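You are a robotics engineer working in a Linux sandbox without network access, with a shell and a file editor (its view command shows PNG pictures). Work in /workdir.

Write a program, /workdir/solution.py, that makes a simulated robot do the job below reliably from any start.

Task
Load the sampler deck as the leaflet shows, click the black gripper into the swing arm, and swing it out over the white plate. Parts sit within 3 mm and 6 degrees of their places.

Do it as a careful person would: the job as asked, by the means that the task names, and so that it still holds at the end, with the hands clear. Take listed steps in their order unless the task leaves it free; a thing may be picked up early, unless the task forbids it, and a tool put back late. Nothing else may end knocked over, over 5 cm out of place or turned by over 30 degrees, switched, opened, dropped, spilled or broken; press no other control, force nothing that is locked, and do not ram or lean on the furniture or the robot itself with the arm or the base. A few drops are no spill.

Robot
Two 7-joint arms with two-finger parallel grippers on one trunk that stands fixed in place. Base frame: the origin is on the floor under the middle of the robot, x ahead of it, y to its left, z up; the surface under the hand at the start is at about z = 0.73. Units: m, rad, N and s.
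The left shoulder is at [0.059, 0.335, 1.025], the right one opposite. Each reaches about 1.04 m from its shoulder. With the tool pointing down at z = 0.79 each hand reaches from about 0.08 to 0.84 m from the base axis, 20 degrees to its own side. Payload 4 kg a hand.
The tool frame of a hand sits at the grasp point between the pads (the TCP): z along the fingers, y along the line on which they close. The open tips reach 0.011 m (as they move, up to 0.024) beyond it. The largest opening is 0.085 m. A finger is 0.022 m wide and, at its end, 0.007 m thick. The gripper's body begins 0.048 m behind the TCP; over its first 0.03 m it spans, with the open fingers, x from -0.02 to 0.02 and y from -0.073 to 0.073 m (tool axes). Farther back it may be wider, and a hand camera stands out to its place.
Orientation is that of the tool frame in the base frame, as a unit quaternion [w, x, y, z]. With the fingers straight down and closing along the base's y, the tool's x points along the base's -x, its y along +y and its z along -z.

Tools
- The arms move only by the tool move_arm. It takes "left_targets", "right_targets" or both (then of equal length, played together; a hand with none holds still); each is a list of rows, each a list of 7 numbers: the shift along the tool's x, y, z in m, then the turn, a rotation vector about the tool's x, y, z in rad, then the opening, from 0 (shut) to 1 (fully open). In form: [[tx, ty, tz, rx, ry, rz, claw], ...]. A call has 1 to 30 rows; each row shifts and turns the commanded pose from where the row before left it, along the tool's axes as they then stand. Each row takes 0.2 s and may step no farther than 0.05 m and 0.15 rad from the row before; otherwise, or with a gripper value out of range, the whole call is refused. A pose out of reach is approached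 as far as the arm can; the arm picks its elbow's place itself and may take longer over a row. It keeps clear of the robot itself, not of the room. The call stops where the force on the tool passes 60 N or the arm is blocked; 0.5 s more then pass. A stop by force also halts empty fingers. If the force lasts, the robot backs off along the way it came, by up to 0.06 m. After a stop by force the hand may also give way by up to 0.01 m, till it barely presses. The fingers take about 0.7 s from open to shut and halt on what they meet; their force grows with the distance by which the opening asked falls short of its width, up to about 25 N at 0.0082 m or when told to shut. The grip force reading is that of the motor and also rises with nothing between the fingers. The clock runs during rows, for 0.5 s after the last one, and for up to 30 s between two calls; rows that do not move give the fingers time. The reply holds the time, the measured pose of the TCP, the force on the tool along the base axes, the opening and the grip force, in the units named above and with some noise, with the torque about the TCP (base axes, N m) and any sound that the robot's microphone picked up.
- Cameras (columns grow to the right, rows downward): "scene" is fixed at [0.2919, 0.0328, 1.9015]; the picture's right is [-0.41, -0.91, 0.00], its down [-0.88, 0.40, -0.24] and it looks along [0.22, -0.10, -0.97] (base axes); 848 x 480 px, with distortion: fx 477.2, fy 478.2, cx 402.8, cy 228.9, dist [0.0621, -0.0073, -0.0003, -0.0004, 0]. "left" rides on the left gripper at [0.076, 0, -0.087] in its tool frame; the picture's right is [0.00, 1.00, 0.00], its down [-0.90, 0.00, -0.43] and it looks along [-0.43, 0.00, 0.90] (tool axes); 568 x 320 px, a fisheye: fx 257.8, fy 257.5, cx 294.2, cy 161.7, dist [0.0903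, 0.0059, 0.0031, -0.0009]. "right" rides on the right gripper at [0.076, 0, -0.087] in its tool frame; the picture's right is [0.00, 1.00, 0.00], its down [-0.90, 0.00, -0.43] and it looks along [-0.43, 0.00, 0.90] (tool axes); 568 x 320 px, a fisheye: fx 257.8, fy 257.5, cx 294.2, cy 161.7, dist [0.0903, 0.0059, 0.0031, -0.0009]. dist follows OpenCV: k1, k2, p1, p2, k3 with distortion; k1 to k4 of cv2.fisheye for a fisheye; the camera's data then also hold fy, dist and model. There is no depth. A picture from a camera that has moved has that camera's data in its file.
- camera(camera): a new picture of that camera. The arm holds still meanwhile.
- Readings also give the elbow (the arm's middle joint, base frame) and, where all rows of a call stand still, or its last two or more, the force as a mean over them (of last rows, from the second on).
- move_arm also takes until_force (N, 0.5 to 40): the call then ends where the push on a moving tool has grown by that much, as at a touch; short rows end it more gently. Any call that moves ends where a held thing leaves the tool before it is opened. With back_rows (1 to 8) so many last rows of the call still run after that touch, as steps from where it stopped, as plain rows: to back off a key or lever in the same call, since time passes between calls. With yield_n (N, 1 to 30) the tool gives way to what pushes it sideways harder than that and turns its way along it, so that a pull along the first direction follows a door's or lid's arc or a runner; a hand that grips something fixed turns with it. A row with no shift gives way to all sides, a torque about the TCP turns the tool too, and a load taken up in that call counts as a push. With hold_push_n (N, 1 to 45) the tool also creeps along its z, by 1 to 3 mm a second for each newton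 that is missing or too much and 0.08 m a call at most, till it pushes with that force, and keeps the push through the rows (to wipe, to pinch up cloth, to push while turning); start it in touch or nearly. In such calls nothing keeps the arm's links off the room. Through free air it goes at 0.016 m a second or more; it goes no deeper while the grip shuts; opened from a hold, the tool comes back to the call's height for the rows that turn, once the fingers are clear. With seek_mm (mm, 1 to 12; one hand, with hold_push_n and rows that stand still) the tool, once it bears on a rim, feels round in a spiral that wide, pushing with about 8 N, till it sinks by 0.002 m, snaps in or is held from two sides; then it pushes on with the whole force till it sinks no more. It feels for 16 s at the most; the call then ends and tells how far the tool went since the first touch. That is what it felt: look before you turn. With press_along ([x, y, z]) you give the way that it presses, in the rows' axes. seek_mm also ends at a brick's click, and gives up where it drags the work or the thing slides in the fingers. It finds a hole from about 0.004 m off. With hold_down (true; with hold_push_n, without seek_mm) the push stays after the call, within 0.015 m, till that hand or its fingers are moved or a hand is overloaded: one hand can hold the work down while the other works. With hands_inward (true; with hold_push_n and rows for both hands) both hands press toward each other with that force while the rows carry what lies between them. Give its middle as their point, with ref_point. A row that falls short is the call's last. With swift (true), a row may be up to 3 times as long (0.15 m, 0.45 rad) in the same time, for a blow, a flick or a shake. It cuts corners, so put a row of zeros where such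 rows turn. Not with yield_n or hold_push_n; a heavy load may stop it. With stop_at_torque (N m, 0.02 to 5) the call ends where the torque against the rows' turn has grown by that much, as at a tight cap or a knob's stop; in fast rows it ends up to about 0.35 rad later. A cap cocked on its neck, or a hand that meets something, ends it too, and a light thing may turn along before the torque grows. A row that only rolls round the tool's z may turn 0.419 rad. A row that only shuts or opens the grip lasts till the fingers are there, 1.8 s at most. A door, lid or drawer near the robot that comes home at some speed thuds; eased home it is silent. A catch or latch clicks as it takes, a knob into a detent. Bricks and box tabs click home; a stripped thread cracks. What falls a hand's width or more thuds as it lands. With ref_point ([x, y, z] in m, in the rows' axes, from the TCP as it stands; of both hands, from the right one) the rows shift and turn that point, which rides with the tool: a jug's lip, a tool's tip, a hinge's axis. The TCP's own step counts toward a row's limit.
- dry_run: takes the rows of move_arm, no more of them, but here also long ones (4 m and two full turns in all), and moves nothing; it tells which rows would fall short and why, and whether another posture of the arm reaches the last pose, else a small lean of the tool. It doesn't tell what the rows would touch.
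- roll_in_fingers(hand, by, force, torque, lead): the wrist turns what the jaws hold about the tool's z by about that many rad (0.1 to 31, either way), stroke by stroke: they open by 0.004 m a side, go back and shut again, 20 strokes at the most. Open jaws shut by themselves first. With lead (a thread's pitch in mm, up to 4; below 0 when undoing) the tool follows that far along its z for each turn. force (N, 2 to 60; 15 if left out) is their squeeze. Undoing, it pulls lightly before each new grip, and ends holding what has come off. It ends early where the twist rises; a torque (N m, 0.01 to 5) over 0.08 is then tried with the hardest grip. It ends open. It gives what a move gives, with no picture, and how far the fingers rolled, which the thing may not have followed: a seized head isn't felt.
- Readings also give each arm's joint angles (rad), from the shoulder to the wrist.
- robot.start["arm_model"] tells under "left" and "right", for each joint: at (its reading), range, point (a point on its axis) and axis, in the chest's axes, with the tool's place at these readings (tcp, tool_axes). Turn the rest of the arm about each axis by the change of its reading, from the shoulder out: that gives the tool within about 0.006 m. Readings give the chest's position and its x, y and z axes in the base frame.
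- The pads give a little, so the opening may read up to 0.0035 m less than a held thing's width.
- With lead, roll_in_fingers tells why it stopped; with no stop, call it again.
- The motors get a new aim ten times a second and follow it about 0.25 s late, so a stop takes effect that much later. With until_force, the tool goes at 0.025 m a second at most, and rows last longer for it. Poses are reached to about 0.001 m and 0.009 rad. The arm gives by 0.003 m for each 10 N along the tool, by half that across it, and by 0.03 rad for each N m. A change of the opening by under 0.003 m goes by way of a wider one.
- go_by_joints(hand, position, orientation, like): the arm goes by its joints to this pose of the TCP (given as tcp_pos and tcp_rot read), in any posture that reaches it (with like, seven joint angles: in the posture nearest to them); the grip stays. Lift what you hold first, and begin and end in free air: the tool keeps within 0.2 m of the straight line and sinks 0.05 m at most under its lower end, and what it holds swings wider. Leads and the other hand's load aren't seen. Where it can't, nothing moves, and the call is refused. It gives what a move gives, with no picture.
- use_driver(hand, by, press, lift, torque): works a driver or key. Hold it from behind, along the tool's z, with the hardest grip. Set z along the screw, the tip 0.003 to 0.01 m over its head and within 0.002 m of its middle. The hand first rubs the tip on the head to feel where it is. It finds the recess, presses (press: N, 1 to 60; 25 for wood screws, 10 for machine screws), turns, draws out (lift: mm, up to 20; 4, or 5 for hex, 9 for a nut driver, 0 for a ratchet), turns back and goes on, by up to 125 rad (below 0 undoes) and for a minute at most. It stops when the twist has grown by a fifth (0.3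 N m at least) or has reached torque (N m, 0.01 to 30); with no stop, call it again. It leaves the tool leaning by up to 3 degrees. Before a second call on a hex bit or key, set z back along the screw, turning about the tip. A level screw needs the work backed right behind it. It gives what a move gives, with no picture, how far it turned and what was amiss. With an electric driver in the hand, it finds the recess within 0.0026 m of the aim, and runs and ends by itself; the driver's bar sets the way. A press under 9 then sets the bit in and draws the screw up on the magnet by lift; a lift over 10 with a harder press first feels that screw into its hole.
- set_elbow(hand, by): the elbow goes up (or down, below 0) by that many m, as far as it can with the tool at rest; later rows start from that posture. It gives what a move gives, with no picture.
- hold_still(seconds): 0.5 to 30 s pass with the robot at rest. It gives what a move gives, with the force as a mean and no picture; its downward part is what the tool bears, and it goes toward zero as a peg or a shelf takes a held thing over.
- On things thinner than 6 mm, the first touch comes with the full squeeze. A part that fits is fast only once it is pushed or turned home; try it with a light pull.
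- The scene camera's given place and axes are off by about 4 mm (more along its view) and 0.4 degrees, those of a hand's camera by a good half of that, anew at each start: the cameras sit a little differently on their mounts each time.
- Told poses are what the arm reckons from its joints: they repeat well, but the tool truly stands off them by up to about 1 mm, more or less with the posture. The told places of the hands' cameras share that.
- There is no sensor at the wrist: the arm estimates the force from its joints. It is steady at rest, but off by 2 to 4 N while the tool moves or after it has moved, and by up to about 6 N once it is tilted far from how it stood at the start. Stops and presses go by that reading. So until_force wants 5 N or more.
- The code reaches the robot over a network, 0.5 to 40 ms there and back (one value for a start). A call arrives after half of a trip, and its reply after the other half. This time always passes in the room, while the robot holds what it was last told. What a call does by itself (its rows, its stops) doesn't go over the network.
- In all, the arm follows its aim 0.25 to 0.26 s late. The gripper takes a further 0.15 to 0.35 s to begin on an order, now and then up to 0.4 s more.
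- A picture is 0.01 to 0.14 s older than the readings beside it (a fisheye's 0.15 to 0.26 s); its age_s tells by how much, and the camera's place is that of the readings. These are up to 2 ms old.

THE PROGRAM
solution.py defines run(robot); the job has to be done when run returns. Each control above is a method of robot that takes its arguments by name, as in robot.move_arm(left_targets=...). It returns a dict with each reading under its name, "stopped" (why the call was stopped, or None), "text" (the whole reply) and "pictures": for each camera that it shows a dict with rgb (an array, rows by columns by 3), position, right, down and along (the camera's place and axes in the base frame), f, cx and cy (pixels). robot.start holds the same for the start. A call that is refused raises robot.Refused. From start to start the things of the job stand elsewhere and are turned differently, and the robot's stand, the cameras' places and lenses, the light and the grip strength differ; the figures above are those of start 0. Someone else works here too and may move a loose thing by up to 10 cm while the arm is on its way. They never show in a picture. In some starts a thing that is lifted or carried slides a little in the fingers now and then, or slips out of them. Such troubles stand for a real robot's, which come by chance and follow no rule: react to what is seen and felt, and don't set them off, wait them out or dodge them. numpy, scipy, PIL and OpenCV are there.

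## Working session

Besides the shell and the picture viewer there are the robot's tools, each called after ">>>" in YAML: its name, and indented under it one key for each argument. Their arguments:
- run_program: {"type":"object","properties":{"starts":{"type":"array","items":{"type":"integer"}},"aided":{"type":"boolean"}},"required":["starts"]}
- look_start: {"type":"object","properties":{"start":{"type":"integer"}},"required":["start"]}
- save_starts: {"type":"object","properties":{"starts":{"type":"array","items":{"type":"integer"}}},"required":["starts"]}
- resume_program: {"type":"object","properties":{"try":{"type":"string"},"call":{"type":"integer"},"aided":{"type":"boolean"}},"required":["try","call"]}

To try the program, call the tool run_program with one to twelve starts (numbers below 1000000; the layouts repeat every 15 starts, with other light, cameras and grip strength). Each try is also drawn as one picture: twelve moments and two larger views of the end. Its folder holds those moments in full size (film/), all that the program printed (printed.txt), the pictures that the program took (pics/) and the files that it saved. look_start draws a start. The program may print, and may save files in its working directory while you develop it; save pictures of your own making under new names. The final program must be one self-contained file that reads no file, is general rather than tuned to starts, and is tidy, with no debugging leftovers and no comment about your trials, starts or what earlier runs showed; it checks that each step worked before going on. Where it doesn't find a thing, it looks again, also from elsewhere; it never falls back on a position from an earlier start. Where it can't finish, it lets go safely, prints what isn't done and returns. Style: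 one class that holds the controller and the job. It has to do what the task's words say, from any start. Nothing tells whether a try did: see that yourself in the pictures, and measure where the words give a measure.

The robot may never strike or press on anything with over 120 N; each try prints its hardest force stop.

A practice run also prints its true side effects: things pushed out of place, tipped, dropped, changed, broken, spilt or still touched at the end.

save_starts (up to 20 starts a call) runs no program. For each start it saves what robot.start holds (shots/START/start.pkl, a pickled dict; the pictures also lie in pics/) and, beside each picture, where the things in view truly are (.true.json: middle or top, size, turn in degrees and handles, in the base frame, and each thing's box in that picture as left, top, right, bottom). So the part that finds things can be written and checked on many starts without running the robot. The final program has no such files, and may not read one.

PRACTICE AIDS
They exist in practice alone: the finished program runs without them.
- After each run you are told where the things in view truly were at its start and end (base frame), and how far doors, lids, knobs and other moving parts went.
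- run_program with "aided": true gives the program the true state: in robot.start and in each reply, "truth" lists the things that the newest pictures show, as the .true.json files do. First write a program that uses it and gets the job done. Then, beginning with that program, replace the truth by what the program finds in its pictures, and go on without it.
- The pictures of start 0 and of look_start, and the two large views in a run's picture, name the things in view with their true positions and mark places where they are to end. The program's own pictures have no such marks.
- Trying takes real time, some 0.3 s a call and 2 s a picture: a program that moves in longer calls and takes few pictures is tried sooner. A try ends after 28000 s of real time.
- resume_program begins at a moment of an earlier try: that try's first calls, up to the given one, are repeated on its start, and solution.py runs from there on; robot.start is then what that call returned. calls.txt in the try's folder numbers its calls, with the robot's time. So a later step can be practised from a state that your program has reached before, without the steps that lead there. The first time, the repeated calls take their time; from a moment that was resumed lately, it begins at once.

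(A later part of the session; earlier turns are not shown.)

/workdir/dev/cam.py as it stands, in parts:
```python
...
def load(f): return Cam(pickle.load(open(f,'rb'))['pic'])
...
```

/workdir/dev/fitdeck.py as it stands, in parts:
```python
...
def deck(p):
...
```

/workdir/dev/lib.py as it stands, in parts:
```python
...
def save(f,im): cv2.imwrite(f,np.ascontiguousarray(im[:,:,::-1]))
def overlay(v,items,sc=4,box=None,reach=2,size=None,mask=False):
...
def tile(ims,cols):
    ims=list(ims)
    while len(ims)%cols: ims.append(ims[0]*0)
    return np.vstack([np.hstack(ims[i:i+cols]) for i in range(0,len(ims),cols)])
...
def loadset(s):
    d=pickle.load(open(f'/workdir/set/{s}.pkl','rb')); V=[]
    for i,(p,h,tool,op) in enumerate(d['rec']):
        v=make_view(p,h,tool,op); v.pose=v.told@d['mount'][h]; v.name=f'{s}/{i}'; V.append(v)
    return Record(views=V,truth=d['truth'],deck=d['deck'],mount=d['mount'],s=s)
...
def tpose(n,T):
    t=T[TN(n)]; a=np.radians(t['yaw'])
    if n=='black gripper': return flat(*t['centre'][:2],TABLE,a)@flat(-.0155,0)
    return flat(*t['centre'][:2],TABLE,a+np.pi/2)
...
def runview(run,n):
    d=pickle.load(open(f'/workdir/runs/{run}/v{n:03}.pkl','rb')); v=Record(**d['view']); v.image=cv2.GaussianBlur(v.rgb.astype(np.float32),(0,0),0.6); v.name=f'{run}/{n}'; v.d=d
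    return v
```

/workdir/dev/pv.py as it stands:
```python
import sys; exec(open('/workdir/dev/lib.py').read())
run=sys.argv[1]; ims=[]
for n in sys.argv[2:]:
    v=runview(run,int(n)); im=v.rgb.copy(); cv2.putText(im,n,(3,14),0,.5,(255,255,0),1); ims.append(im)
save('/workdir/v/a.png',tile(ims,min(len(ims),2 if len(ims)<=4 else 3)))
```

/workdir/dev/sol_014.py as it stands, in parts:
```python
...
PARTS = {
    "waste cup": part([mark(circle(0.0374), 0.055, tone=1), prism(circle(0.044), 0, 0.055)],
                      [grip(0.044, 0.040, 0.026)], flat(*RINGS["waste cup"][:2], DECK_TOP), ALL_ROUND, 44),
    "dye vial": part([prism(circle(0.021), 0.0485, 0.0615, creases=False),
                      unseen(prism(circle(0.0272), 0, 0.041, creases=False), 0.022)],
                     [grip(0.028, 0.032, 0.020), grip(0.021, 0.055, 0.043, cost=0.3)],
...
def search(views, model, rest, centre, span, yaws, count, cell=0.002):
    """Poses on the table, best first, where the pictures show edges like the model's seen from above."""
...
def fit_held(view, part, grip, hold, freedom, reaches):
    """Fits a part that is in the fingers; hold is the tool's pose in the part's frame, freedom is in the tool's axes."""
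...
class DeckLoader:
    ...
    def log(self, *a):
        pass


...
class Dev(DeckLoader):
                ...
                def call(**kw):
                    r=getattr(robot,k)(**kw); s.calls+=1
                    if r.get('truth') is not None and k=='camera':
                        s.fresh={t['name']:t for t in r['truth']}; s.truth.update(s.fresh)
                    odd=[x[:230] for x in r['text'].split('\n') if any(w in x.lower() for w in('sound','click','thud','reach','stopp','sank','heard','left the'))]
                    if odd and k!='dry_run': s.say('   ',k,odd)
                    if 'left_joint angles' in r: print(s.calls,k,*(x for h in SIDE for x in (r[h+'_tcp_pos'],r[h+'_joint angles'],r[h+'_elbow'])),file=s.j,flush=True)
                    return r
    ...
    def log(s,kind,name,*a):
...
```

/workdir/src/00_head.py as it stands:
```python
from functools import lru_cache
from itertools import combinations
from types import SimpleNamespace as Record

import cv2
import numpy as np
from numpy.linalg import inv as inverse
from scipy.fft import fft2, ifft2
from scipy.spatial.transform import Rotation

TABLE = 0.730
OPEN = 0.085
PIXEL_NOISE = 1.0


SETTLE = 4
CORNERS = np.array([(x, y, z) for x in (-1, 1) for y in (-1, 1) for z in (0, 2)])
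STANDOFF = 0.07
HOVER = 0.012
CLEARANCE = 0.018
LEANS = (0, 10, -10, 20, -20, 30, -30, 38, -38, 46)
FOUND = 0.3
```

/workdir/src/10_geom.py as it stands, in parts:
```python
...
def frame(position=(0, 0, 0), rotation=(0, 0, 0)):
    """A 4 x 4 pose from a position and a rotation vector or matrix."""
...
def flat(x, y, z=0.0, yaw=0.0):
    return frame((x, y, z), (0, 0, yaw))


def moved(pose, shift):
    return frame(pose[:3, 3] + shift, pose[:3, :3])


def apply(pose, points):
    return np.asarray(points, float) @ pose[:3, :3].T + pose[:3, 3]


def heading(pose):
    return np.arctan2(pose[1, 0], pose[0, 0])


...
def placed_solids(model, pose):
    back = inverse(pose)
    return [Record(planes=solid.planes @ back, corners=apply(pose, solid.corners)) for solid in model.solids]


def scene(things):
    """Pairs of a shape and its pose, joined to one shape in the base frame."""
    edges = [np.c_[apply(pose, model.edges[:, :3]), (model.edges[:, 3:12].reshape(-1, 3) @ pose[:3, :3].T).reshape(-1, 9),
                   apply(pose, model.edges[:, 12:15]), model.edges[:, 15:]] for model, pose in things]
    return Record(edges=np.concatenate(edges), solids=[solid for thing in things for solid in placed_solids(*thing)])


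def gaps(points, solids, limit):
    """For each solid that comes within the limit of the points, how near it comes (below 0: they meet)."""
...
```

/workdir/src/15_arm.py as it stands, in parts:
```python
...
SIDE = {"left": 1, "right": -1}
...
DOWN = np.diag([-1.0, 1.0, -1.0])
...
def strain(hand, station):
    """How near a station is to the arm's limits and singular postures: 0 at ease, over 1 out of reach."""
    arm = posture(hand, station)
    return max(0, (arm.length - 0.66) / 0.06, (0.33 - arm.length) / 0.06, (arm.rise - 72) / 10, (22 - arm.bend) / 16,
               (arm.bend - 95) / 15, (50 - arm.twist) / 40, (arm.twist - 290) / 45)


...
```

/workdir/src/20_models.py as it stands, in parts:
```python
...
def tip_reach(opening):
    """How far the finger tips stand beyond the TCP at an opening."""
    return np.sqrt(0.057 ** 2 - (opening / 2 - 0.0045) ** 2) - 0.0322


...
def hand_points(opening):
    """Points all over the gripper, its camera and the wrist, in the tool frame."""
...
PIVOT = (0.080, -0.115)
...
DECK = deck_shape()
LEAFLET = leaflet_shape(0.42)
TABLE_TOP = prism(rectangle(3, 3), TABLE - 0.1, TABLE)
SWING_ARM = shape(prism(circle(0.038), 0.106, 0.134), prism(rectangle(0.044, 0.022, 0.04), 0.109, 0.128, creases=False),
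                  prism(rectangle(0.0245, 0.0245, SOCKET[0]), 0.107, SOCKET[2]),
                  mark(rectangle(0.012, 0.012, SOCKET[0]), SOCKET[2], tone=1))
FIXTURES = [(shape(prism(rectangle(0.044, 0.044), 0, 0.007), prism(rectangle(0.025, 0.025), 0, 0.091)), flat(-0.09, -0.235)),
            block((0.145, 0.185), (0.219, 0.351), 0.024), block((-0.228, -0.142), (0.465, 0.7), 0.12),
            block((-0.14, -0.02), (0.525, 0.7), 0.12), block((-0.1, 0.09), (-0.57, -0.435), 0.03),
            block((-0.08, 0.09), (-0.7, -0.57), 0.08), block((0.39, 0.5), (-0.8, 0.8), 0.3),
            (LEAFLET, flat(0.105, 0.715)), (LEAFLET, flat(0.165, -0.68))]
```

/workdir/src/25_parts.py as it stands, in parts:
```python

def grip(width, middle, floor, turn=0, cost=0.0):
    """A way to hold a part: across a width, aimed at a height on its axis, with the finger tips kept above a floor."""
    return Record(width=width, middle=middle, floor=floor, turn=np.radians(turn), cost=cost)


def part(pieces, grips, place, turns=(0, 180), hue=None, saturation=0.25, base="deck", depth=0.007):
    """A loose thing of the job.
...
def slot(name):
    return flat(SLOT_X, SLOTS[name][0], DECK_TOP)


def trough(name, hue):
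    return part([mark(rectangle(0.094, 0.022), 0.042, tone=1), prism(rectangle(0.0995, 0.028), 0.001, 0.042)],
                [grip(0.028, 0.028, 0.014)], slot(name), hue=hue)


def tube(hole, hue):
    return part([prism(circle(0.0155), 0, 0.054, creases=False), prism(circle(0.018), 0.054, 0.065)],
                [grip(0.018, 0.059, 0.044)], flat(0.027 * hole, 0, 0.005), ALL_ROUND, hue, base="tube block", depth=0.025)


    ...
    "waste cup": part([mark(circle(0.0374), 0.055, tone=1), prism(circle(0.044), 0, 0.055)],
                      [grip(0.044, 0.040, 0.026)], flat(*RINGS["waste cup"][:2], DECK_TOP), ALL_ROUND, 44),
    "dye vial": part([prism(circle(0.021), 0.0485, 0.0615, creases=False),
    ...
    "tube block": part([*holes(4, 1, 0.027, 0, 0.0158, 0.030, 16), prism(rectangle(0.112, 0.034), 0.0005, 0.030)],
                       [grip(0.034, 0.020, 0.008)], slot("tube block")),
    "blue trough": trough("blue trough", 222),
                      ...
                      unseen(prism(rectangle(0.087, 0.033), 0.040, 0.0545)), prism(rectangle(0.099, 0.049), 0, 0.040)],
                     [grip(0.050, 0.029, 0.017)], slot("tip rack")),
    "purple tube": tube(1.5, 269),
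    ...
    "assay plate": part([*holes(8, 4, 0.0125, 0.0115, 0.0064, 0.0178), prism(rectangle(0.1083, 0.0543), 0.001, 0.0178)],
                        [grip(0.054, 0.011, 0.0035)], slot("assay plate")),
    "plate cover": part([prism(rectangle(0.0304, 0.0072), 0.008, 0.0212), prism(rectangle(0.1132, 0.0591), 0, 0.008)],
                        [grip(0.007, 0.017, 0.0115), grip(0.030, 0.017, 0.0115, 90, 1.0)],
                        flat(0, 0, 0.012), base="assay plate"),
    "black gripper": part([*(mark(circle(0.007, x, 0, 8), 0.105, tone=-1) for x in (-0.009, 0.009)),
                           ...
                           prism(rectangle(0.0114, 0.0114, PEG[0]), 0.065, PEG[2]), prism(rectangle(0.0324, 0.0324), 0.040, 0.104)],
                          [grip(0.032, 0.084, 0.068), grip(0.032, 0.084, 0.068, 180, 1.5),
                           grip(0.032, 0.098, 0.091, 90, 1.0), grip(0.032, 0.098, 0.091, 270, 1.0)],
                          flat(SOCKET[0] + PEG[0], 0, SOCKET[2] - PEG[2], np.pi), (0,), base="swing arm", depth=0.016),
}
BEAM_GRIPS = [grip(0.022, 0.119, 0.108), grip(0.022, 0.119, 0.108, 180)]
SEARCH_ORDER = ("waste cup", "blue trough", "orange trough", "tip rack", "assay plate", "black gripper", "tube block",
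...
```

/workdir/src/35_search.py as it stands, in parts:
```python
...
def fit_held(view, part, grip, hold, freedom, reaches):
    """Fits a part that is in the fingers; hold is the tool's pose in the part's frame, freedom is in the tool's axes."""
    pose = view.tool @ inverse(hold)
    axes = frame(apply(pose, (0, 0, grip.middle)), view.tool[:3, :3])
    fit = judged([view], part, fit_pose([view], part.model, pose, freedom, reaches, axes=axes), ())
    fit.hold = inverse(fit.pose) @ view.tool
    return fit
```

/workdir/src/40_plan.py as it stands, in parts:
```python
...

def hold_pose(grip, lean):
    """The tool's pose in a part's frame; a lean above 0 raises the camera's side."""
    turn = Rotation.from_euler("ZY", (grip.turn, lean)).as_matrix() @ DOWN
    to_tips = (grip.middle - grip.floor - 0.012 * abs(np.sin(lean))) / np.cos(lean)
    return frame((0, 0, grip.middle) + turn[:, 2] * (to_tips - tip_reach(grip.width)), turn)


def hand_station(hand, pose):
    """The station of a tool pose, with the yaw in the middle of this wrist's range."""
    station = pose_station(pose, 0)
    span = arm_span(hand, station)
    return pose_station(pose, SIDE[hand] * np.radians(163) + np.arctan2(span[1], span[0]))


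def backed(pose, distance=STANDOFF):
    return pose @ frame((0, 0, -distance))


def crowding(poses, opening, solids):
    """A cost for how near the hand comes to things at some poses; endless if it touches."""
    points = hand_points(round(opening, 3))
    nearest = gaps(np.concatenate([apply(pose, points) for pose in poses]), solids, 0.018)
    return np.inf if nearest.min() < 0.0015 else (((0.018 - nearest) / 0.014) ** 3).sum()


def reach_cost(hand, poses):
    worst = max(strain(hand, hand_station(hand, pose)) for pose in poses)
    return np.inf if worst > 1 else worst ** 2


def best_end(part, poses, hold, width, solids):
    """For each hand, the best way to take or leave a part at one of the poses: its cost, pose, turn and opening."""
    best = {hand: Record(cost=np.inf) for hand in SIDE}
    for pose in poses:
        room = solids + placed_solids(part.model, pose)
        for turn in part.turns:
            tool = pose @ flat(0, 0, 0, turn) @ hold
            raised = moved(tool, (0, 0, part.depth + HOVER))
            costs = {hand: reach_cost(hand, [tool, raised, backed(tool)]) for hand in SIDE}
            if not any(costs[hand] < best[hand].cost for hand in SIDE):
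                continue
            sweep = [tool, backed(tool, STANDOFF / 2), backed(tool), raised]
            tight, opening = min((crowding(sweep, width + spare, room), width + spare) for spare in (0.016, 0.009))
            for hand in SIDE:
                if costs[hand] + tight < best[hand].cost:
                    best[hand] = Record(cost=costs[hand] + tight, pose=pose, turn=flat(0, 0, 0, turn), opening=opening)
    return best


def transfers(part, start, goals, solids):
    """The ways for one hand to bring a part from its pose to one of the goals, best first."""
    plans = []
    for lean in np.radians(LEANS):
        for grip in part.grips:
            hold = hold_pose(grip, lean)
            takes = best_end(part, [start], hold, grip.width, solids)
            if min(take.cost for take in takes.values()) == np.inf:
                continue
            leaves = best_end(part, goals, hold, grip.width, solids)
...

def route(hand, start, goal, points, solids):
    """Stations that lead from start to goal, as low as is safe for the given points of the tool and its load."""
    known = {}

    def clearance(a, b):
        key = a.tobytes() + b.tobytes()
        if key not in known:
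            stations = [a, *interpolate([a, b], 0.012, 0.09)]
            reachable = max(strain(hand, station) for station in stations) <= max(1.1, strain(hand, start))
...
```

View /workdir/runs/014_start0/film.png

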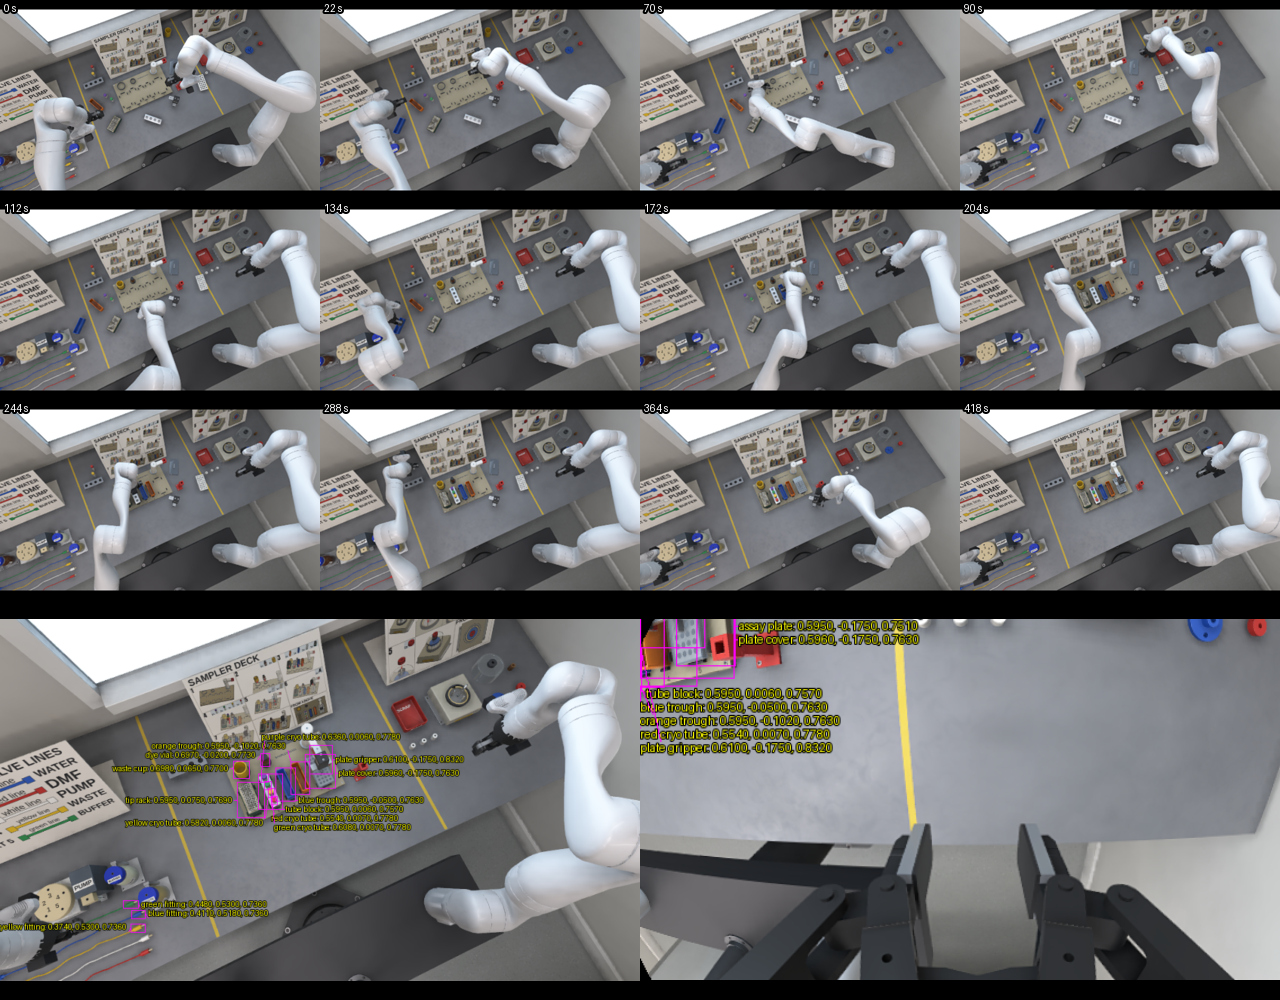

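```bash
cd /workdir
grep -h 'held' runs/014_start*/log.txt | grep -E 'TRUE-est \[.*[2-9].*\] tilt|tilt [2-9]' | head; grep -A4 -B12 'snap' runs/014_start2/log.txt | grep seat | cut -c1-150; sed -n 20,30p runs/014_start1/log.txt | cut -c1-200
cat > /tmp/a.py <<'E'
exec(open('/workdir/dev/lib.py').read())
import re
run=sys.argv[1]; ims=[]; name=None; k=0
for l in open(f'/workdir/runs/{run}/log.txt'):
    m=re.search(r'===== (\w+ \w+)',l)
    if m: name=m[1]; k=0
    m=re.search(r'held v(\d+)',l)
    if m:
        k+=1
        if k==2 and name not in('green tube','orange trough','red tube'):
            v=runview(run,int(m[1])); _,g,hold=v.d['extra']; P=PARTS[name]
            f=fit_held(v,P,Record(**g),hold,(0.0015,0.001,0.001,0.004,0.004,0.006),(4,2.5,1.5)); v.name='%s %.2f'%(m[1],f.agreement)
            ims.append(overlay(v,[(P.model,f.pose)],size=400))
save('/workdir/v/a.png',tile(ims,4))
E
python /tmp/a.py 014_start0
```

```text
[32 59s] held v18 [-0.7, 0.7, -0.3] [0.0, 0.0, 0.0] agr 0.74 m 0.73 n31 TRUE-est [2, 0, 0] tilt 0
[61 118s] held v26 [0.3, 1.2, 0.3] [-0.0, -0.0, 0.0] agr 0.59 m 0.59 n139 TRUE-est [1, -2, 1] tilt 0
[64 123s] held v27 [0.0, -0.2, -0.1] [-0.0, 0.1, 0.2] agr 0.59 m 0.59 n139 TRUE-est [0, -2, 1] tilt 0
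[90 168s] held v34 [-0.6, 1.3, -0.0] [0.0, -0.2, -0.0] agr 0.47 m 0.45 n115 TRUE-est [0, -2, 1] tilt 0
[164 292s] held v55 [-0.1, 0.2, -0.0] [0.0, -0.1, 0.0] agr 0.79 m 0.78 n25 TRUE-est [0, -2, 0] tilt 0
[64 120s] held v27 [-0.1, 0.1, -0.0] [0.0, -0.0, -0.0] agr 0.05 m 0.05 n117 TRUE-est [-3, 0, 20] tilt 0
[148 271s] held v50 [0.5, -0.4, -0.3] [0.0, 0.0, -0.0] agr 0.57 m 0.56 n51 TRUE-est [-1, 0, 2] tilt 0
[198 373s] held v63 [-0.1, -0.1, 0.7] [0.0, -0.0, 0.0] agr 0.63 m 0.63 n78 TRUE-est [0, 0, 3] tilt 0
[151 266s] held v51 [0.8, 0.3, 0.1] [-0.1, -0.0, -0.0] agr 0.63 m 0.62 n45 TRUE-est [-2, 0, 0] tilt 1
[181 326s] held v59 [1.3, -0.2, -0.0] [0.1, 0.1, 0.0] agr 0.65 m 0.65 n44 TRUE-est [-2, 0, 1] tilt 1
[200 376s] seat [0.6, 0.1, 1.8, 1.2, 4.6, -1.1] F[-1.2, -0.3, 5.6] op0.008 g19.6
[214 402s] seat [0.5, -0.2, 2.1, 3.9, 6.9, 6.4] F[-1.5, -0.2, 2.3] op0.034 g20.1
[215 405s] seat [0.5, 0.0, -0.2, -0.3, 2.7, -3.5] F[-4.2, 1.2, 13.8] op0.034 g19.9
[216 407s] seat [0.1, -0.1, -8.0, -0.3, 5.5, -0.7] F[-1.5, -0.7, 13.1] op0.034 g20.1
[217 408s] seat [0.1, -0.1, -8.0, -3.2, 5.5, -0.7] F[-1.0, -0.9, 12.8] op0.034 g19.4
[57 110s] take v25 [-0.5, 0.0, 0.0] [0.0, 0.0, -0.1] agr 0.89 m -1.00 n142 TRUE-est [1, 0, 0] tilt 0
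[60 116s] grip F[-1.3, -2.2, 3.8] op0.034 g20.7
[61 116s] held v26 [0.2, 0.7, -0.2] [0.0, -0.0, 0.2] agr 0.69 m 0.69 n116 TRUE-est [1, 0, 0] tilt 0
[64 120s] held v27 [-0.1, 0.1, -0.0] [0.0, -0.0, -0.0] agr 0.05 m 0.05 n117 TRUE-est [-3, 0, 20] tilt 0
[64 120s] align [-0.5, -0.3, -1.4, 8.4, -2.2, 0.7] reg [1.1, 1.1, 0.2] [-0.0, 0.2, -0.0]
[66 121s]     move_arm ["stopped in row 4 (left hand): the force on the tool changed by as much as was asked; the commanded pose now lies on the row's line, as far along as the tool got"]
[67 122s]     move_arm ["stopped in row 6 (left hand): the force on the tool changed by as much as was asked; the commanded pose now lies on the row's line, as far along as the tool got"]
[67 124s] seat [0.5, 0.6, 19.9, 1.7, -5.7, 0.2] F[0.9, -2.8, -1.0] op0.034 g20.3
[70 128s] inspect v28 [-0.0, 0.5, 0.9] [-0.1, -0.3, -0.1] agr 0.90 m 0.90 n142 TRUE-est [0, 0, -1] tilt 0
[70 128s] inspect v28 [-0.3, 0.5, 0.0] [0.0, 0.0, -0.1] agr 0.88 m 0.88 n142 TRUE-est [1, 0, 0] tilt 0
[70 128s] ===== blue trough left w 0.028 turn 0 lean 0 cost 2.0 [44.0, 37.0]
```

View /workdir/v/a.png

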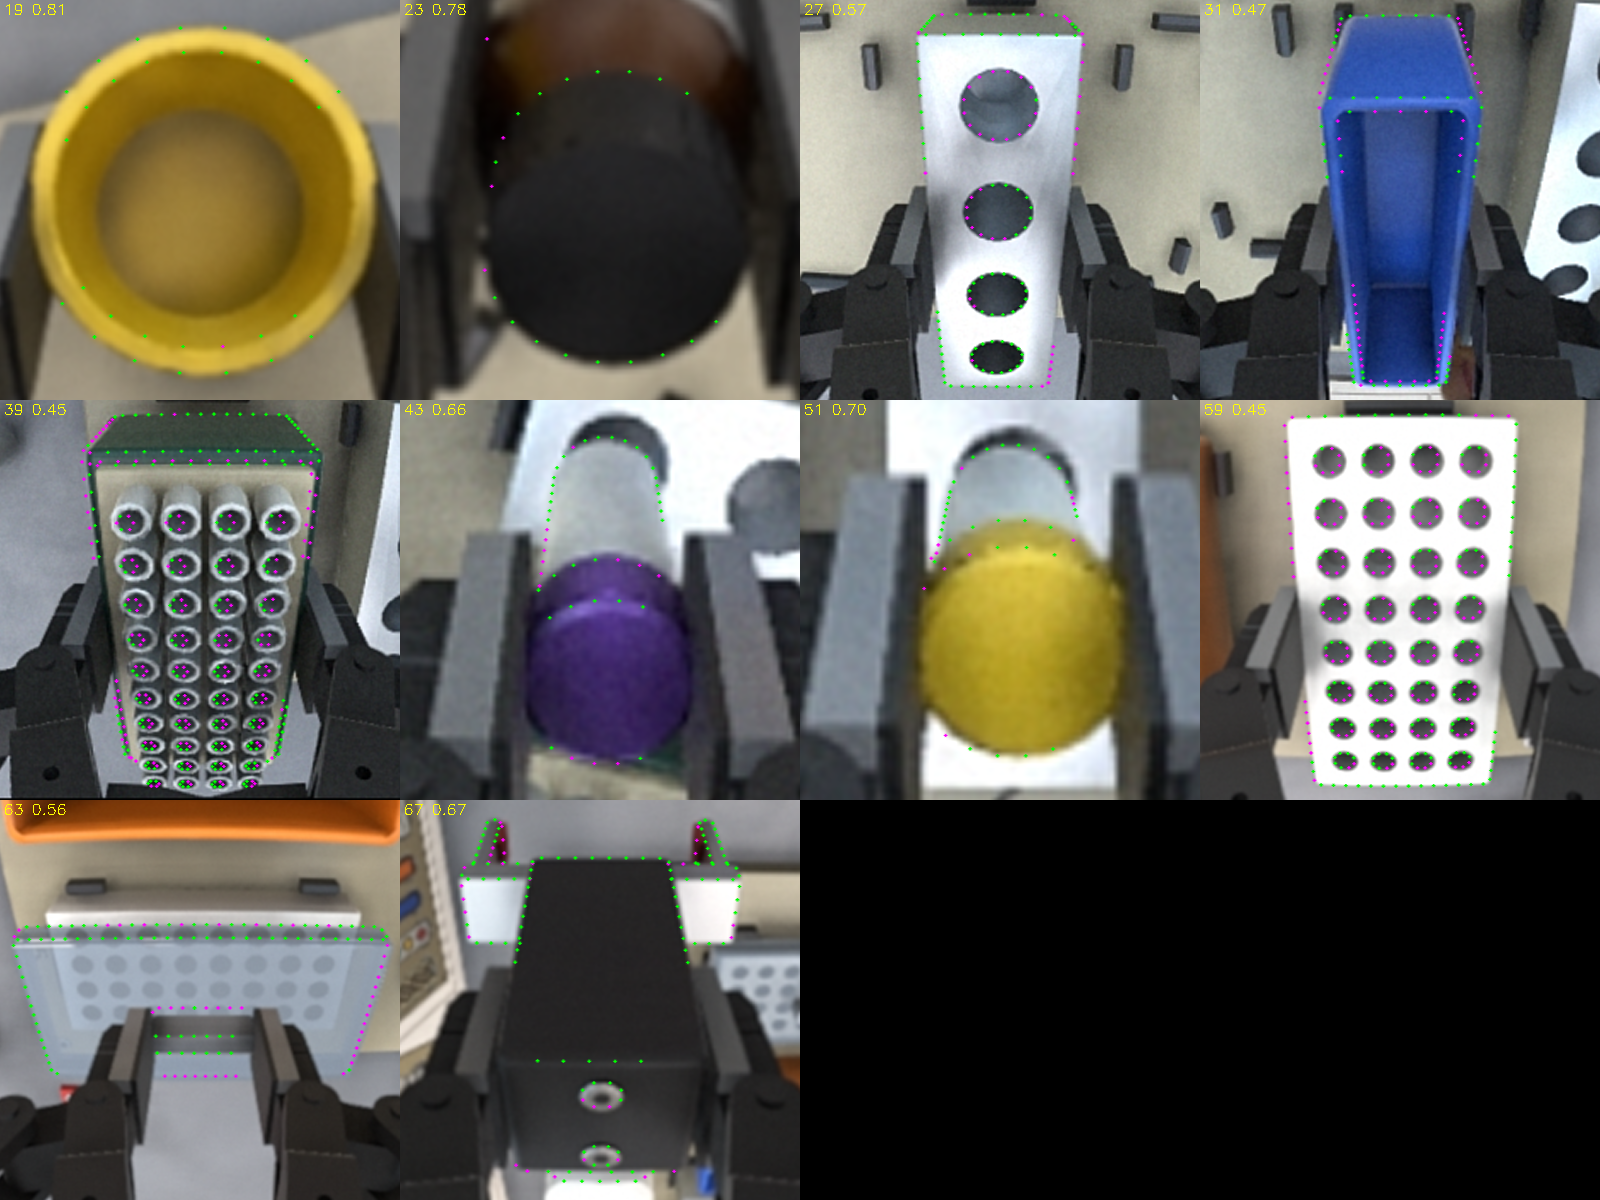

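```bash
cd /workdir && cat > dev/jr.py <<'E'
import re,sys,glob,numpy as np
np.set_printoptions(precision=1,suppress=True,linewidth=200)
for f in sorted(glob.glob(f'/workdir/runs/{sys.argv[1]}_*/joints.txt')):
    G=[[eval(x) for x in re.findall(r'\[.*?\]',l)] for l in open(f)]
    J=np.array([g[1] for g in G]+[g[4] for g in G]); print(f.split('/')[3],J.min(0),J.max(0),sum('set_elbow' in l for l in open(f)))
E
python dev/jr.py 014; python dev/pv.py 014_start2 26 27; cp v/a.png v/b.png;  python dev/pv.py 014_start1 57 58 59 60; python -c "
import cv2,numpy as np
cv2.imwrite('v/a.png',np.vstack([cv2.imread('v/b.png'),cv2.imread('v/a.png')]))"; sed -n 92,98p runs/014_start1/log.txt | cut -c1-150
```

```text
014_start0 [-0.7  0.3 -0.8  0.7 -0.6  0.2 -2. ] [1.2 1.3 1.  2.1 0.5 1.4 2.3] 1
014_start1 [-0.5  0.3 -0.8  0.7 -0.9  0.4 -2.2] [1.1 1.2 0.8 1.9 0.7 1.3 2.2] 0
014_start2 [-0.8  0.3 -1.2  0.7 -0.7  0.4 -2.3] [1.2 1.3 0.9 2.1 0.8 1.4 2.6] 5
014_start3 [-0.8  0.3 -1.   0.6 -0.7  0.3 -2.1] [1.7 1.4 1.2 2.  1.  1.5 1.9] 4
[171 322s] inspect v56 [0.6, -0.1, 0.0] [0.0, 0.0, 0.0] agr 0.83 m 0.82 n44 TRUE-est [-1, 0, -1] tilt 0
[171 322s] ===== assay plate right w 0.054 turn 0 lean 10 cost 3.0 [70.0, 70.0]
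[174 330s] take v57 [0.3, -0.6, 0.0] [0.0, 0.0, -0.1] agr 0.69 m -1.00 n342 TRUE-est [-1, -1, 0] tilt 0
[176 331s]     move_arm ["stopped in row 11 (right hand): the force on the tool changed by as much as was asked; the commanded pose now lies on the ro
[177 334s]     move_arm ["stopped in row 3 (right hand): the force on the tool changed by as much as was asked; the commanded pose now lies on the row
[177 335s] note assay plate the fingers met something
[185 348s] note assay plate again 0.8640838460363192
```

View /workdir/v/a.png

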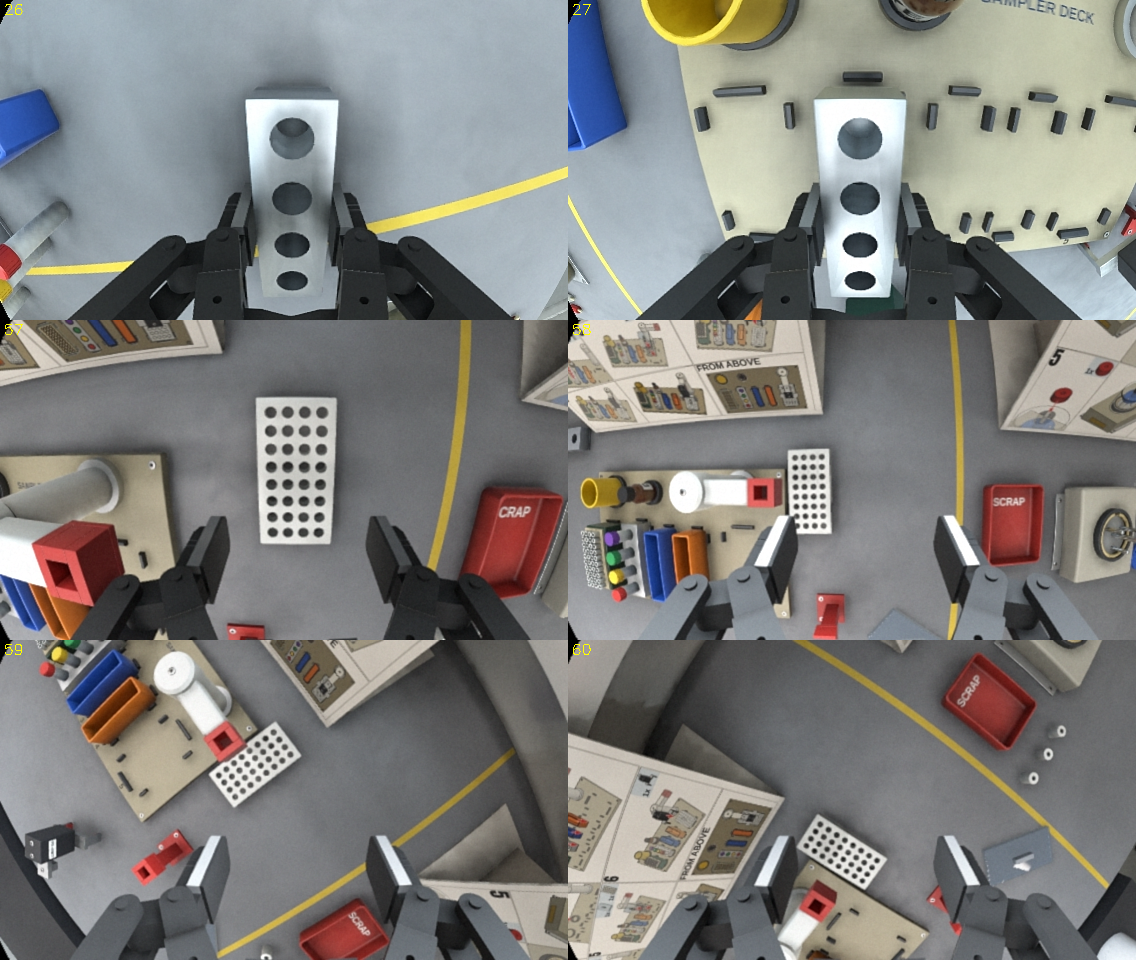

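```bash
cd /workdir && python dev/pv.py 014_start1 26 27; python - <<'E'
import pickle
for n in (26,27,28):
    d=pickle.load(open(f'/workdir/runs/014_start1/v{n:03}.pkl','rb')); print(d['fresh']['tube block'], d['view']['tool'][:3,3])
E
sed -n 60,68p runs/014_start1/calls.txt
```

```text
{'name': 'tube block', 'centre': [0.638, 0.198, 0.745], 'size': [0.034, 0.112, 0.03], 'yaw': 90.0, 'tilt': 0, 'foot_top_z': [0.73, 0.76]} [0.6345 0.1983 0.7628]
{'name': 'tube block', 'centre': [0.545, 0.056, 0.757], 'size': [0.034, 0.112, 0.03], 'yaw': 90.0, 'tilt': 0, 'foot_top_z': [0.742, 0.772]} [0.5419 0.0565 0.7951]
{'name': 'tube block', 'centre': [0.545, 0.057, 0.757], 'size': [0.034, 0.112, 0.03], 'yaw': 90.0, 'tilt': 0, 'foot_top_z': [0.742, 0.772]} [0.5292 0.0569 0.8629]
60 115.8 s move_arm
61 115.8 s camera
62 116.8 s move_arm
63 119.7 s move_arm
64 119.7 s camera
65 120.8 s move_arm
66 122.1 s move_arm
67 123.7 s move_arm
68 126.2 s move_arm
```

View /workdir/v/a.png

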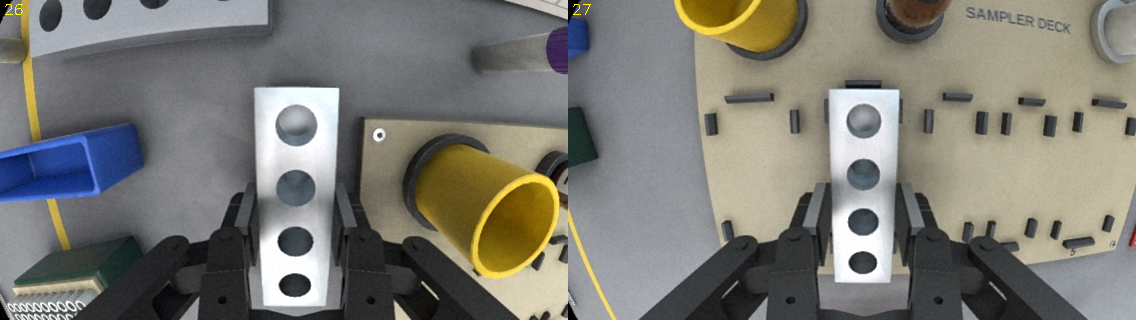

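```bash
cd /workdir
python - <<'E'
s=open('src/25_parts.py').read()
s=s.replace('''def grip(width, middle, floor, turn=0, cost=0.0):
    """A way to hold a part: across a width, aimed at a height on its axis, with the finger tips kept above a floor."""
    return Record(width=width, middle=middle, floor=floor, turn=np.radians(turn), cost=cost)
''','''def grip(width, middle, floor, turn=0, cost=0.0, along=0.0):
    """A way to hold a part: across a width, aimed at a point in it, with the finger tips kept above a floor."""
    return Record(width=width, point=np.array([along, 0, middle]), floor=floor, turn=np.radians(turn), cost=cost)


def long_grips(width, length, middle, floor, high_floor):
    """Grips across a long part: best deep and in its middle, at need shallow or toward an end."""
    return [grip(width, middle + (level - floor) / 2, level, 0, shallow + 3 * abs(share), share * (length / 2 - 0.01))
            for level, shallow in ((floor, 0), (high_floor, 2.5)) for share in (0, 0.5, -0.5, 1, -1)]
''')
s=s.replace("[grip(0.028, 0.028, 0.014)], slot(name)","long_grips(0.028, 0.100, 0.028, 0.014, 0.031), slot(name)")
s=s.replace("[grip(0.034, 0.020, 0.008)], slot","long_grips(0.034, 0.112, 0.020, 0.008, 0.020), slot")
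s=s.replace("[grip(0.050, 0.029, 0.017)], slot","long_grips(0.050, 0.100, 0.029, 0.017, 0.031), slot")
s=s.replace("[grip(0.054, 0.011, 0.0035)], slot","long_grips(0.054, 0.108, 0.011, 0.0035, 0.0136), slot")
s=s.replace("flat(0, 0, 0.012), base","flat(0, 0, 0.0102), base")
s=s.replace("grip(0.007, 0.017, 0.0115), grip(0.030, 0.017, 0.0115, 90, 1.0)]","grip(0.008, 0.017, 0.0115), grip(0.032, 0.017, 0.0115, 90, 1.0),\n                         *long_grips(0.059, 0.113, 0.006, 0.002, 0.002)[1:5]]")
s=s.replace("grip(0.032, 0.084","grip(0.034, 0.084").replace("grip(0.032, 0.098","grip(0.034, 0.098")
s=s.replace("[grip(0.044, 0.040, 0.026)]","[grip(0.044, 0.040, 0.026), grip(0.044, 0.050, 0.043, cost=2)]")
s=s.replace("[grip(0.018, 0.059, 0.044)]","[grip(0.018, 0.059, 0.044), grip(0.018, 0.060, 0.055, cost=2)]")
s=s.replace("BEAM_GRIPS = [grip(0.022, 0.119, 0.108), grip(0.022, 0.119, 0.108, 180)]","BEAM_GRIPS = [grip(0.023, 0.119, 0.108, turn, along=0.042) for turn in (0, 180)]")
open('src/25_parts.py','w').write(s)
s=open('src/35_search.py').read()
s=s.replace("apply(pose, (0, 0, grip.middle))","apply(pose, grip.point)")
open('src/35_search.py','w').write(s)

s=open('src/40_plan.py').read()
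a=s.index("def hold_pose"); b=s.index("def hand_station")
s=s[:a]+'''def hold_pose(grip, lean):
    """The tool's pose in a part's frame; a lean above 0 raises the camera's side."""
    turn = Rotation.from_euler("ZY", (grip.turn, lean)).as_matrix() @ DOWN
    to_tips = (grip.point[2] - grip.floor - 0.012 * abs(np.sin(lean))) / np.cos(lean)
    return frame(grip.point + turn[:, 2] * (to_tips - tip_reach(grip.width)), turn)


'''+s[b:]
a=s.index("def crowding"); b=s.index("def route")
s=s[:a]+'''def crowding(poses, opening, solids):
    """A cost for how near the hand comes to things at some poses; endless if it touches."""
    points = hand_points(round(opening, 3))
    nearest = gaps(np.concatenate([apply(pose, points) for pose in poses]), solids, 0.018)
    return np.inf if nearest.min() < 0.0015 else (((0.018 - nearest) / 0.014) ** 3).sum()


def reach_cost(hand, poses):
    worst = max(strain(hand, hand_station(hand, pose)) for pose in poses)
    return np.inf if worst > 1 else worst ** 2


def best_end(part, poses, hold, width, solids, hands):
    """For each of the hands that can, the best way to take or leave a part at one of the poses."""
    best = {hand: Record(cost=np.inf) for hand in hands}
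    for pose in poses:
        room = solids + placed_solids(part.model, pose)
        for turn in part.turns:
            tool = pose @ flat(0, 0, 0, turn) @ hold
            raised = moved(tool, (0, 0, part.depth + HOVER))
            if tool[2, 2] > -0.55:
                continue
            costs = {hand: reach_cost(hand, [tool, raised, backed(tool)]) for hand in hands}
            if not any(costs[hand] < best[hand].cost for hand in hands):
                continue
            sweep = [tool, backed(tool, STANDOFF / 2), backed(tool), raised]
            tight, opening = min((crowding(sweep, width + spare, room), width + spare) for spare in (0.016, 0.009, 0.006))
            for hand in hands:
                if costs[hand] + tight < best[hand].cost:
                    best[hand] = Record(cost=costs[hand] + tight, pose=pose, turn=flat(0, 0, 0, turn), opening=opening)
    return {hand: end for hand, end in best.items() if end.cost < np.inf}


def best_transfer(part, start, goals, solids, handicap):
    """The best way for one hand to bring a part from its pose to one of the goals, if there is any."""
    options = [(grip.cost + 2 * lean ** 2 + 0.3 * max(-lean, 0), grip, lean) for grip in part.grips for lean in np.radians(LEANS)]
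    best = Record(cost=np.inf, hand=None)
    for extra, grip, lean in sorted(options, key=lambda option: option[0]):
        if extra + 0.6 > best.cost:
            break
        hold = hold_pose(grip, lean)
        takes = best_end(part, [start], hold, grip.width, solids, SIDE)
        for hand, leave in best_end(part, goals, hold, grip.width, solids, takes).items():
            cost = takes[hand].cost + leave.cost + extra + handicap[hand]
            if cost < best.cost:
                best = Record(hand=hand, grip=grip, hold=hold, take=takes[hand], leave=leave, cost=cost)
    return best


def free_spots(part, deck, solids):
    """Upright poses for a part on open parts of the table, where both hands or one can work at ease."""
    spots = []
    for x in np.arange(-0.26, 0.11, 0.03):
        for y in np.arange(-0.39, 0.40, 0.03):
            pose = deck @ flat(x, y)
            room = gaps(apply(pose, part.points[::4] + (0, 0, 0.005)), solids, 0.07).min()
            if room > 0.015:
                spots.append((np.hypot(pose[0, 3] - 0.5, pose[1, 3] / 2) - 5 * room, pose))
    chosen = []
    for _, pose in sorted(spots, key=lambda spot: spot[0]):
        if all(np.linalg.norm((pose - other)[:3, 3]) > 0.1 for other in chosen):
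            chosen.append(pose)
    return chosen[:5]


def plan_transfer(part, start, goal, deck, solids, handicap):
    """A transfer straight to the goal or, where that is awkward, to a spot from which it goes better."""
    room = solids + [TABLE_TOP]
    best = best_transfer(part, start, [goal], room, handicap)
    best.final = True
    if best.cost > AWKWARD:
        for spot in free_spots(part, deck, solids):
            for yaw in [0] if part.round else np.radians((0, 45, -45)):
                pose = spot @ flat(0, 0, 0, yaw)
                if gaps(apply(pose, part.points + (0, 0, 0.005)), solids, 0.01).min() < 0.01:
                    continue
                first = best_transfer(part, start, [pose], room, handicap)
                if first.cost + 1 < best.cost:
                    first.cost += 1 + max(best_transfer(part, pose, [goal], room, handicap).cost - 4, 0)
                    first.final = False
                    best = min(best, first, key=lambda plan: plan.cost)
            if best.hand and not best.final:
                break
    return best


'''+s[b:]
open('src/40_plan.py','w').write(s)
s=open('src/00_head.py').read()
s+="AWKWARD = 6.0\n"
open('src/00_head.py','w').write(s)
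E
cat > dev/t9.py <<'E'
from lib import *
names=[n for n in PARTS if any(k in n for k in sys.argv[1].split(','))]; N=int(sys.argv[2]); rng=np.random.default_rng(1); bad=[]
for s in map(int,sys.argv[3:]):
    d=loadset(s); P={n:tpose(n,d.truth) for n in PARTS}; T=d.truth['deck leaflet']
    P['deck']=d.deck; P['swing arm']=d.deck@flat(*PIVOT,0,-np.pi/2)
    fixed=[(m,d.deck@p) for m,p in FIXTURES]+[(LEAFLET,flat(*T['centre'][:2],TABLE,np.radians(T['yaw']+90))@flat(-.0965,0)),(DECK,d.deck),(SWING_ARM,P['swing arm'])]
    for n,p in PARTS.items():
        goal=P[p.base]@p.place
        if n in names:
            solids=scene(fixed+[(PARTS[k].model,P[k]) for k in PARTS if k!=n]).solids; out=f'{s} {n}:'; t=time.time()
            for i in range(N):
                while 1:
                    a=rng.uniform(0,7); r=rng.uniform(.04,.1)*(i>0); pose=moved(P[n],(r*np.cos(a),r*np.sin(a),0))
                    if i==0 or gaps(apply(pose,np.r_[p.points,p.model.edges[:,:3]]+(0,0,.003)),solids,.01).min()>.004: break
                q=plan_transfer(p,pose,goal,d.deck,solids,{'left':0,'right':0})
                if q.hand: out+=f" {'' if q.final else 'R'}{q.hand[0]}{[i for i,g in enumerate(p.grips) if g is q.grip][0]}{np.degrees(np.arccos(min(1,-q.hold[2,2])))*np.sign(q.hold[2,0]):+.0f}:{q.cost:.0f}"
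                else: out+=' NONE(%.2f,%.2f,%d)'%(*(inverse(d.deck)@pose)[:2,3],np.degrees(heading(pose))); bad.append((s,n,pose,dict(P)))
            print(out,'%.0fs'%(time.time()-t),flush=True)
        P[n]=goal
pickle.dump(bad,open(f'/tmp/bad{sys.argv[3]}.pkl','wb'))
E
cd dev && (OMP_NUM_THREADS=1 timeout 550 python t9.py assay 10 0 1 2 3 4 5 6 7 > /tmp/o1 2>&1 & OMP_NUM_THREADS=1 timeout 550 python t9.py assay 10 8 9 10 11 12 13 14 > /tmp/o2 2>&1; wait; cat /tmp/o1 /tmp/o2)
```

```text
0 assay plate: r0+10:3 r2+0:5 r0+0:3 r0+0:3 r0+0:3 r0+0:3 r0+10:3 r0+0:3 r0+0:3 r0+10:2 3s
1 assay plate: r0+10:3 r0+10:2 r0+10:2 r0+10:2 r0+10:3 r0+10:2 r0+10:2 r0+10:2 r0+10:2 r0+10:2 2s
2 assay plate: r0+0:3 r0+10:3 r0+0:3 r5+10:4 r0+0:3 r0+0:3 r0+0:3 r0+0:3 r5+10:4 r0+0:3 6s
3 assay plate: r0+10:3 r0+10:2 r0+10:2 r1+0:5 r1+10:4 r0+10:2 r0+10:2 r0+10:2 r0+10:2 r0+10:2 3s
4 assay plate: r0+10:2 r0+10:3 r0+10:3 r1+10:4 r0+20:3 r0+10:3 r1-10:5 r0+10:3 r0+10:3 r0+20:3 4s
5 assay plate: r0+20:3 r0+20:3 r0+20:3 r5+30:5 r0+10:3 r0+10:3 r1+30:6 r0+20:5 r0+10:2 NONE(0.27,-0.40,-157) 8s
6 assay plate: r0+10:3 r0+10:2 r0+10:2 r0+10:2 r0+10:2 r0+10:2 r0+10:2 r0+10:2 r0+10:3 r1+0:4 3s
7 assay plate: l0-10:2 r0+0:3 r0+0:3 l0+0:2 l0+0:2 l0+0:2 l0-10:2 l0-10:2 r0-10:3 r0+0:3 2s
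8 assay plate: r0+10:2 r0+10:2 r0+10:3 r0+0:3 r0+10:3 r0+10:3 r0+10:3 r0+10:2 r0+0:3 r0+10:2 4s
9 assay plate: r0+0:2 r0+0:2 r0+0:2 r0+0:2 r0-10:3 r0-10:3 r0+0:2 r0+0:2 r0-10:3 r2-10:5 3s
10 assay plate: r0+10:2 r1+10:4 r0+10:2 r0+20:3 r0+10:2 r0+10:3 r0+10:2 r1+10:4 r0+10:3 r0+10:2 2s
11 assay plate: r0+10:3 l0+20:3 r0+10:3 l0+20:3 r5+10:5 l0+20:3 r0-10:3 l0+20:3 r0+10:3 r0+10:3 5s
12 assay plate: r0-10:3 r0-10:3 r0-10:3 r0-10:3 r0-10:3 r0-10:3 r0-10:3 r0-10:3 r0-10:3 r0-10:3 5s
13 assay plate: r0+0:3 r0+0:3 l0+10:3 l0+10:3 l0+10:3 r0-10:3 r0+0:3 r0-10:3 r0+0:3 r0-10:3 3s
14 assay plate: r0+10:2 r0+10:2 r0+10:2 r0+10:3 r0+10:2 r0+10:3 r0+10:2 r0+10:3 r0+10:2 r0+10:3 3s
```

```bash
cd /workdir/dev && (OMP_NUM_THREADS=1 timeout 570 python t9.py cup,vial,block,trough,rack,red,yellow,cover,gripper 4 0 1 2 3 4 5 6 7 > /tmp/o1 2>&1 & OMP_NUM_THREADS=1 timeout 570 python t9.py cup,vial,block,trough,rack,red,yellow,cover,gripper 4 8 9 10 11 12 13 14 > /tmp/o2 2>&1; wait; cat /tmp/o1 /tmp/o2 | grep -E 'NONE| R|Err|line'; wc -l /tmp/o1 /tmp/o2); cat > /tmp/a.py <<'E'
exec(open('/workdir/dev/lib.py').read())
v=runview('014_start1',60); P=dict(v.d['poses']); P['assay plate']=flat(.651,-.218,TABLE,np.radians(1))
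models = {"deck": DECK, "leaflet": LEAFLET, "swing arm": SWING_ARM, **{name: part.model for name, part in PARTS.items()}}
solids=scene([(m,P['deck']@p) for m,p in FIXTURES]+[(models[k],p) for k,p in P.items() if k!='assay plate']).solids
p=PARTS['assay plate']; t=time.time()
for dx in (0,-.02,.02,.04):
    q=plan_transfer(p,moved(P['assay plate'],(dx,0,0)),P['deck']@p.place,P['deck'],solids,{'left':0,'right':0}); print(q.hand,q.cost,q.hand and (q.final,vars(q.grip),np.degrees(np.arccos(-q.hold[2,2]))),time.time()-t)
E
python /tmp/a.py
```

```text
3 yellow tube: l1+46:5 NONE(0.35,0.22,-89) l0+30:2 l0+30:2 5s
5 dye vial: r0+20:1 r0+20:1 r0+20:1 NONE(0.27,-0.45,-154) 8s
10 yellow tube: l0+46:4 l0+38:2 NONE(0.33,0.29,-81) l0+38:2 4s
13 orange trough: l0+0:3 l0+20:2 NONE(0.22,0.46,147) l0+0:2 9s
  80 /tmp/o1
  70 /tmp/o2
 150 total
left 5.9091256113356705 (True, {'width': 0.054, 'point': array([0.   , 0.   , 0.016]), 'floor': 0.0136, 'turn': np.float64(0.0), 'cost': 2.5}, np.float64(29.999999999999993)) 0.8200862407684326
left 5.265926959852943 (True, {'width': 0.054, 'point': array([0.   , 0.   , 0.016]), 'floor': 0.0136, 'turn': np.float64(0.0), 'cost': 2.5}, np.float64(29.999999999999993)) 1.6420648097991943
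left 7.310667378150935 (True, {'width': 0.054, 'point': array([0.022, 0.   , 0.016]), 'floor': 0.0136, 'turn': np.float64(0.0), 'cost': 4.0}, np.float64(29.999999999999993)) 15.736989498138428
left 9.073997931326689 (True, {'width': 0.054, 'point': array([0.044, 0.   , 0.016]), 'floor': 0.0136, 'turn': np.float64(0.0), 'cost': 5.5}, np.float64(29.999999999999993)) 28.55793595314026
```

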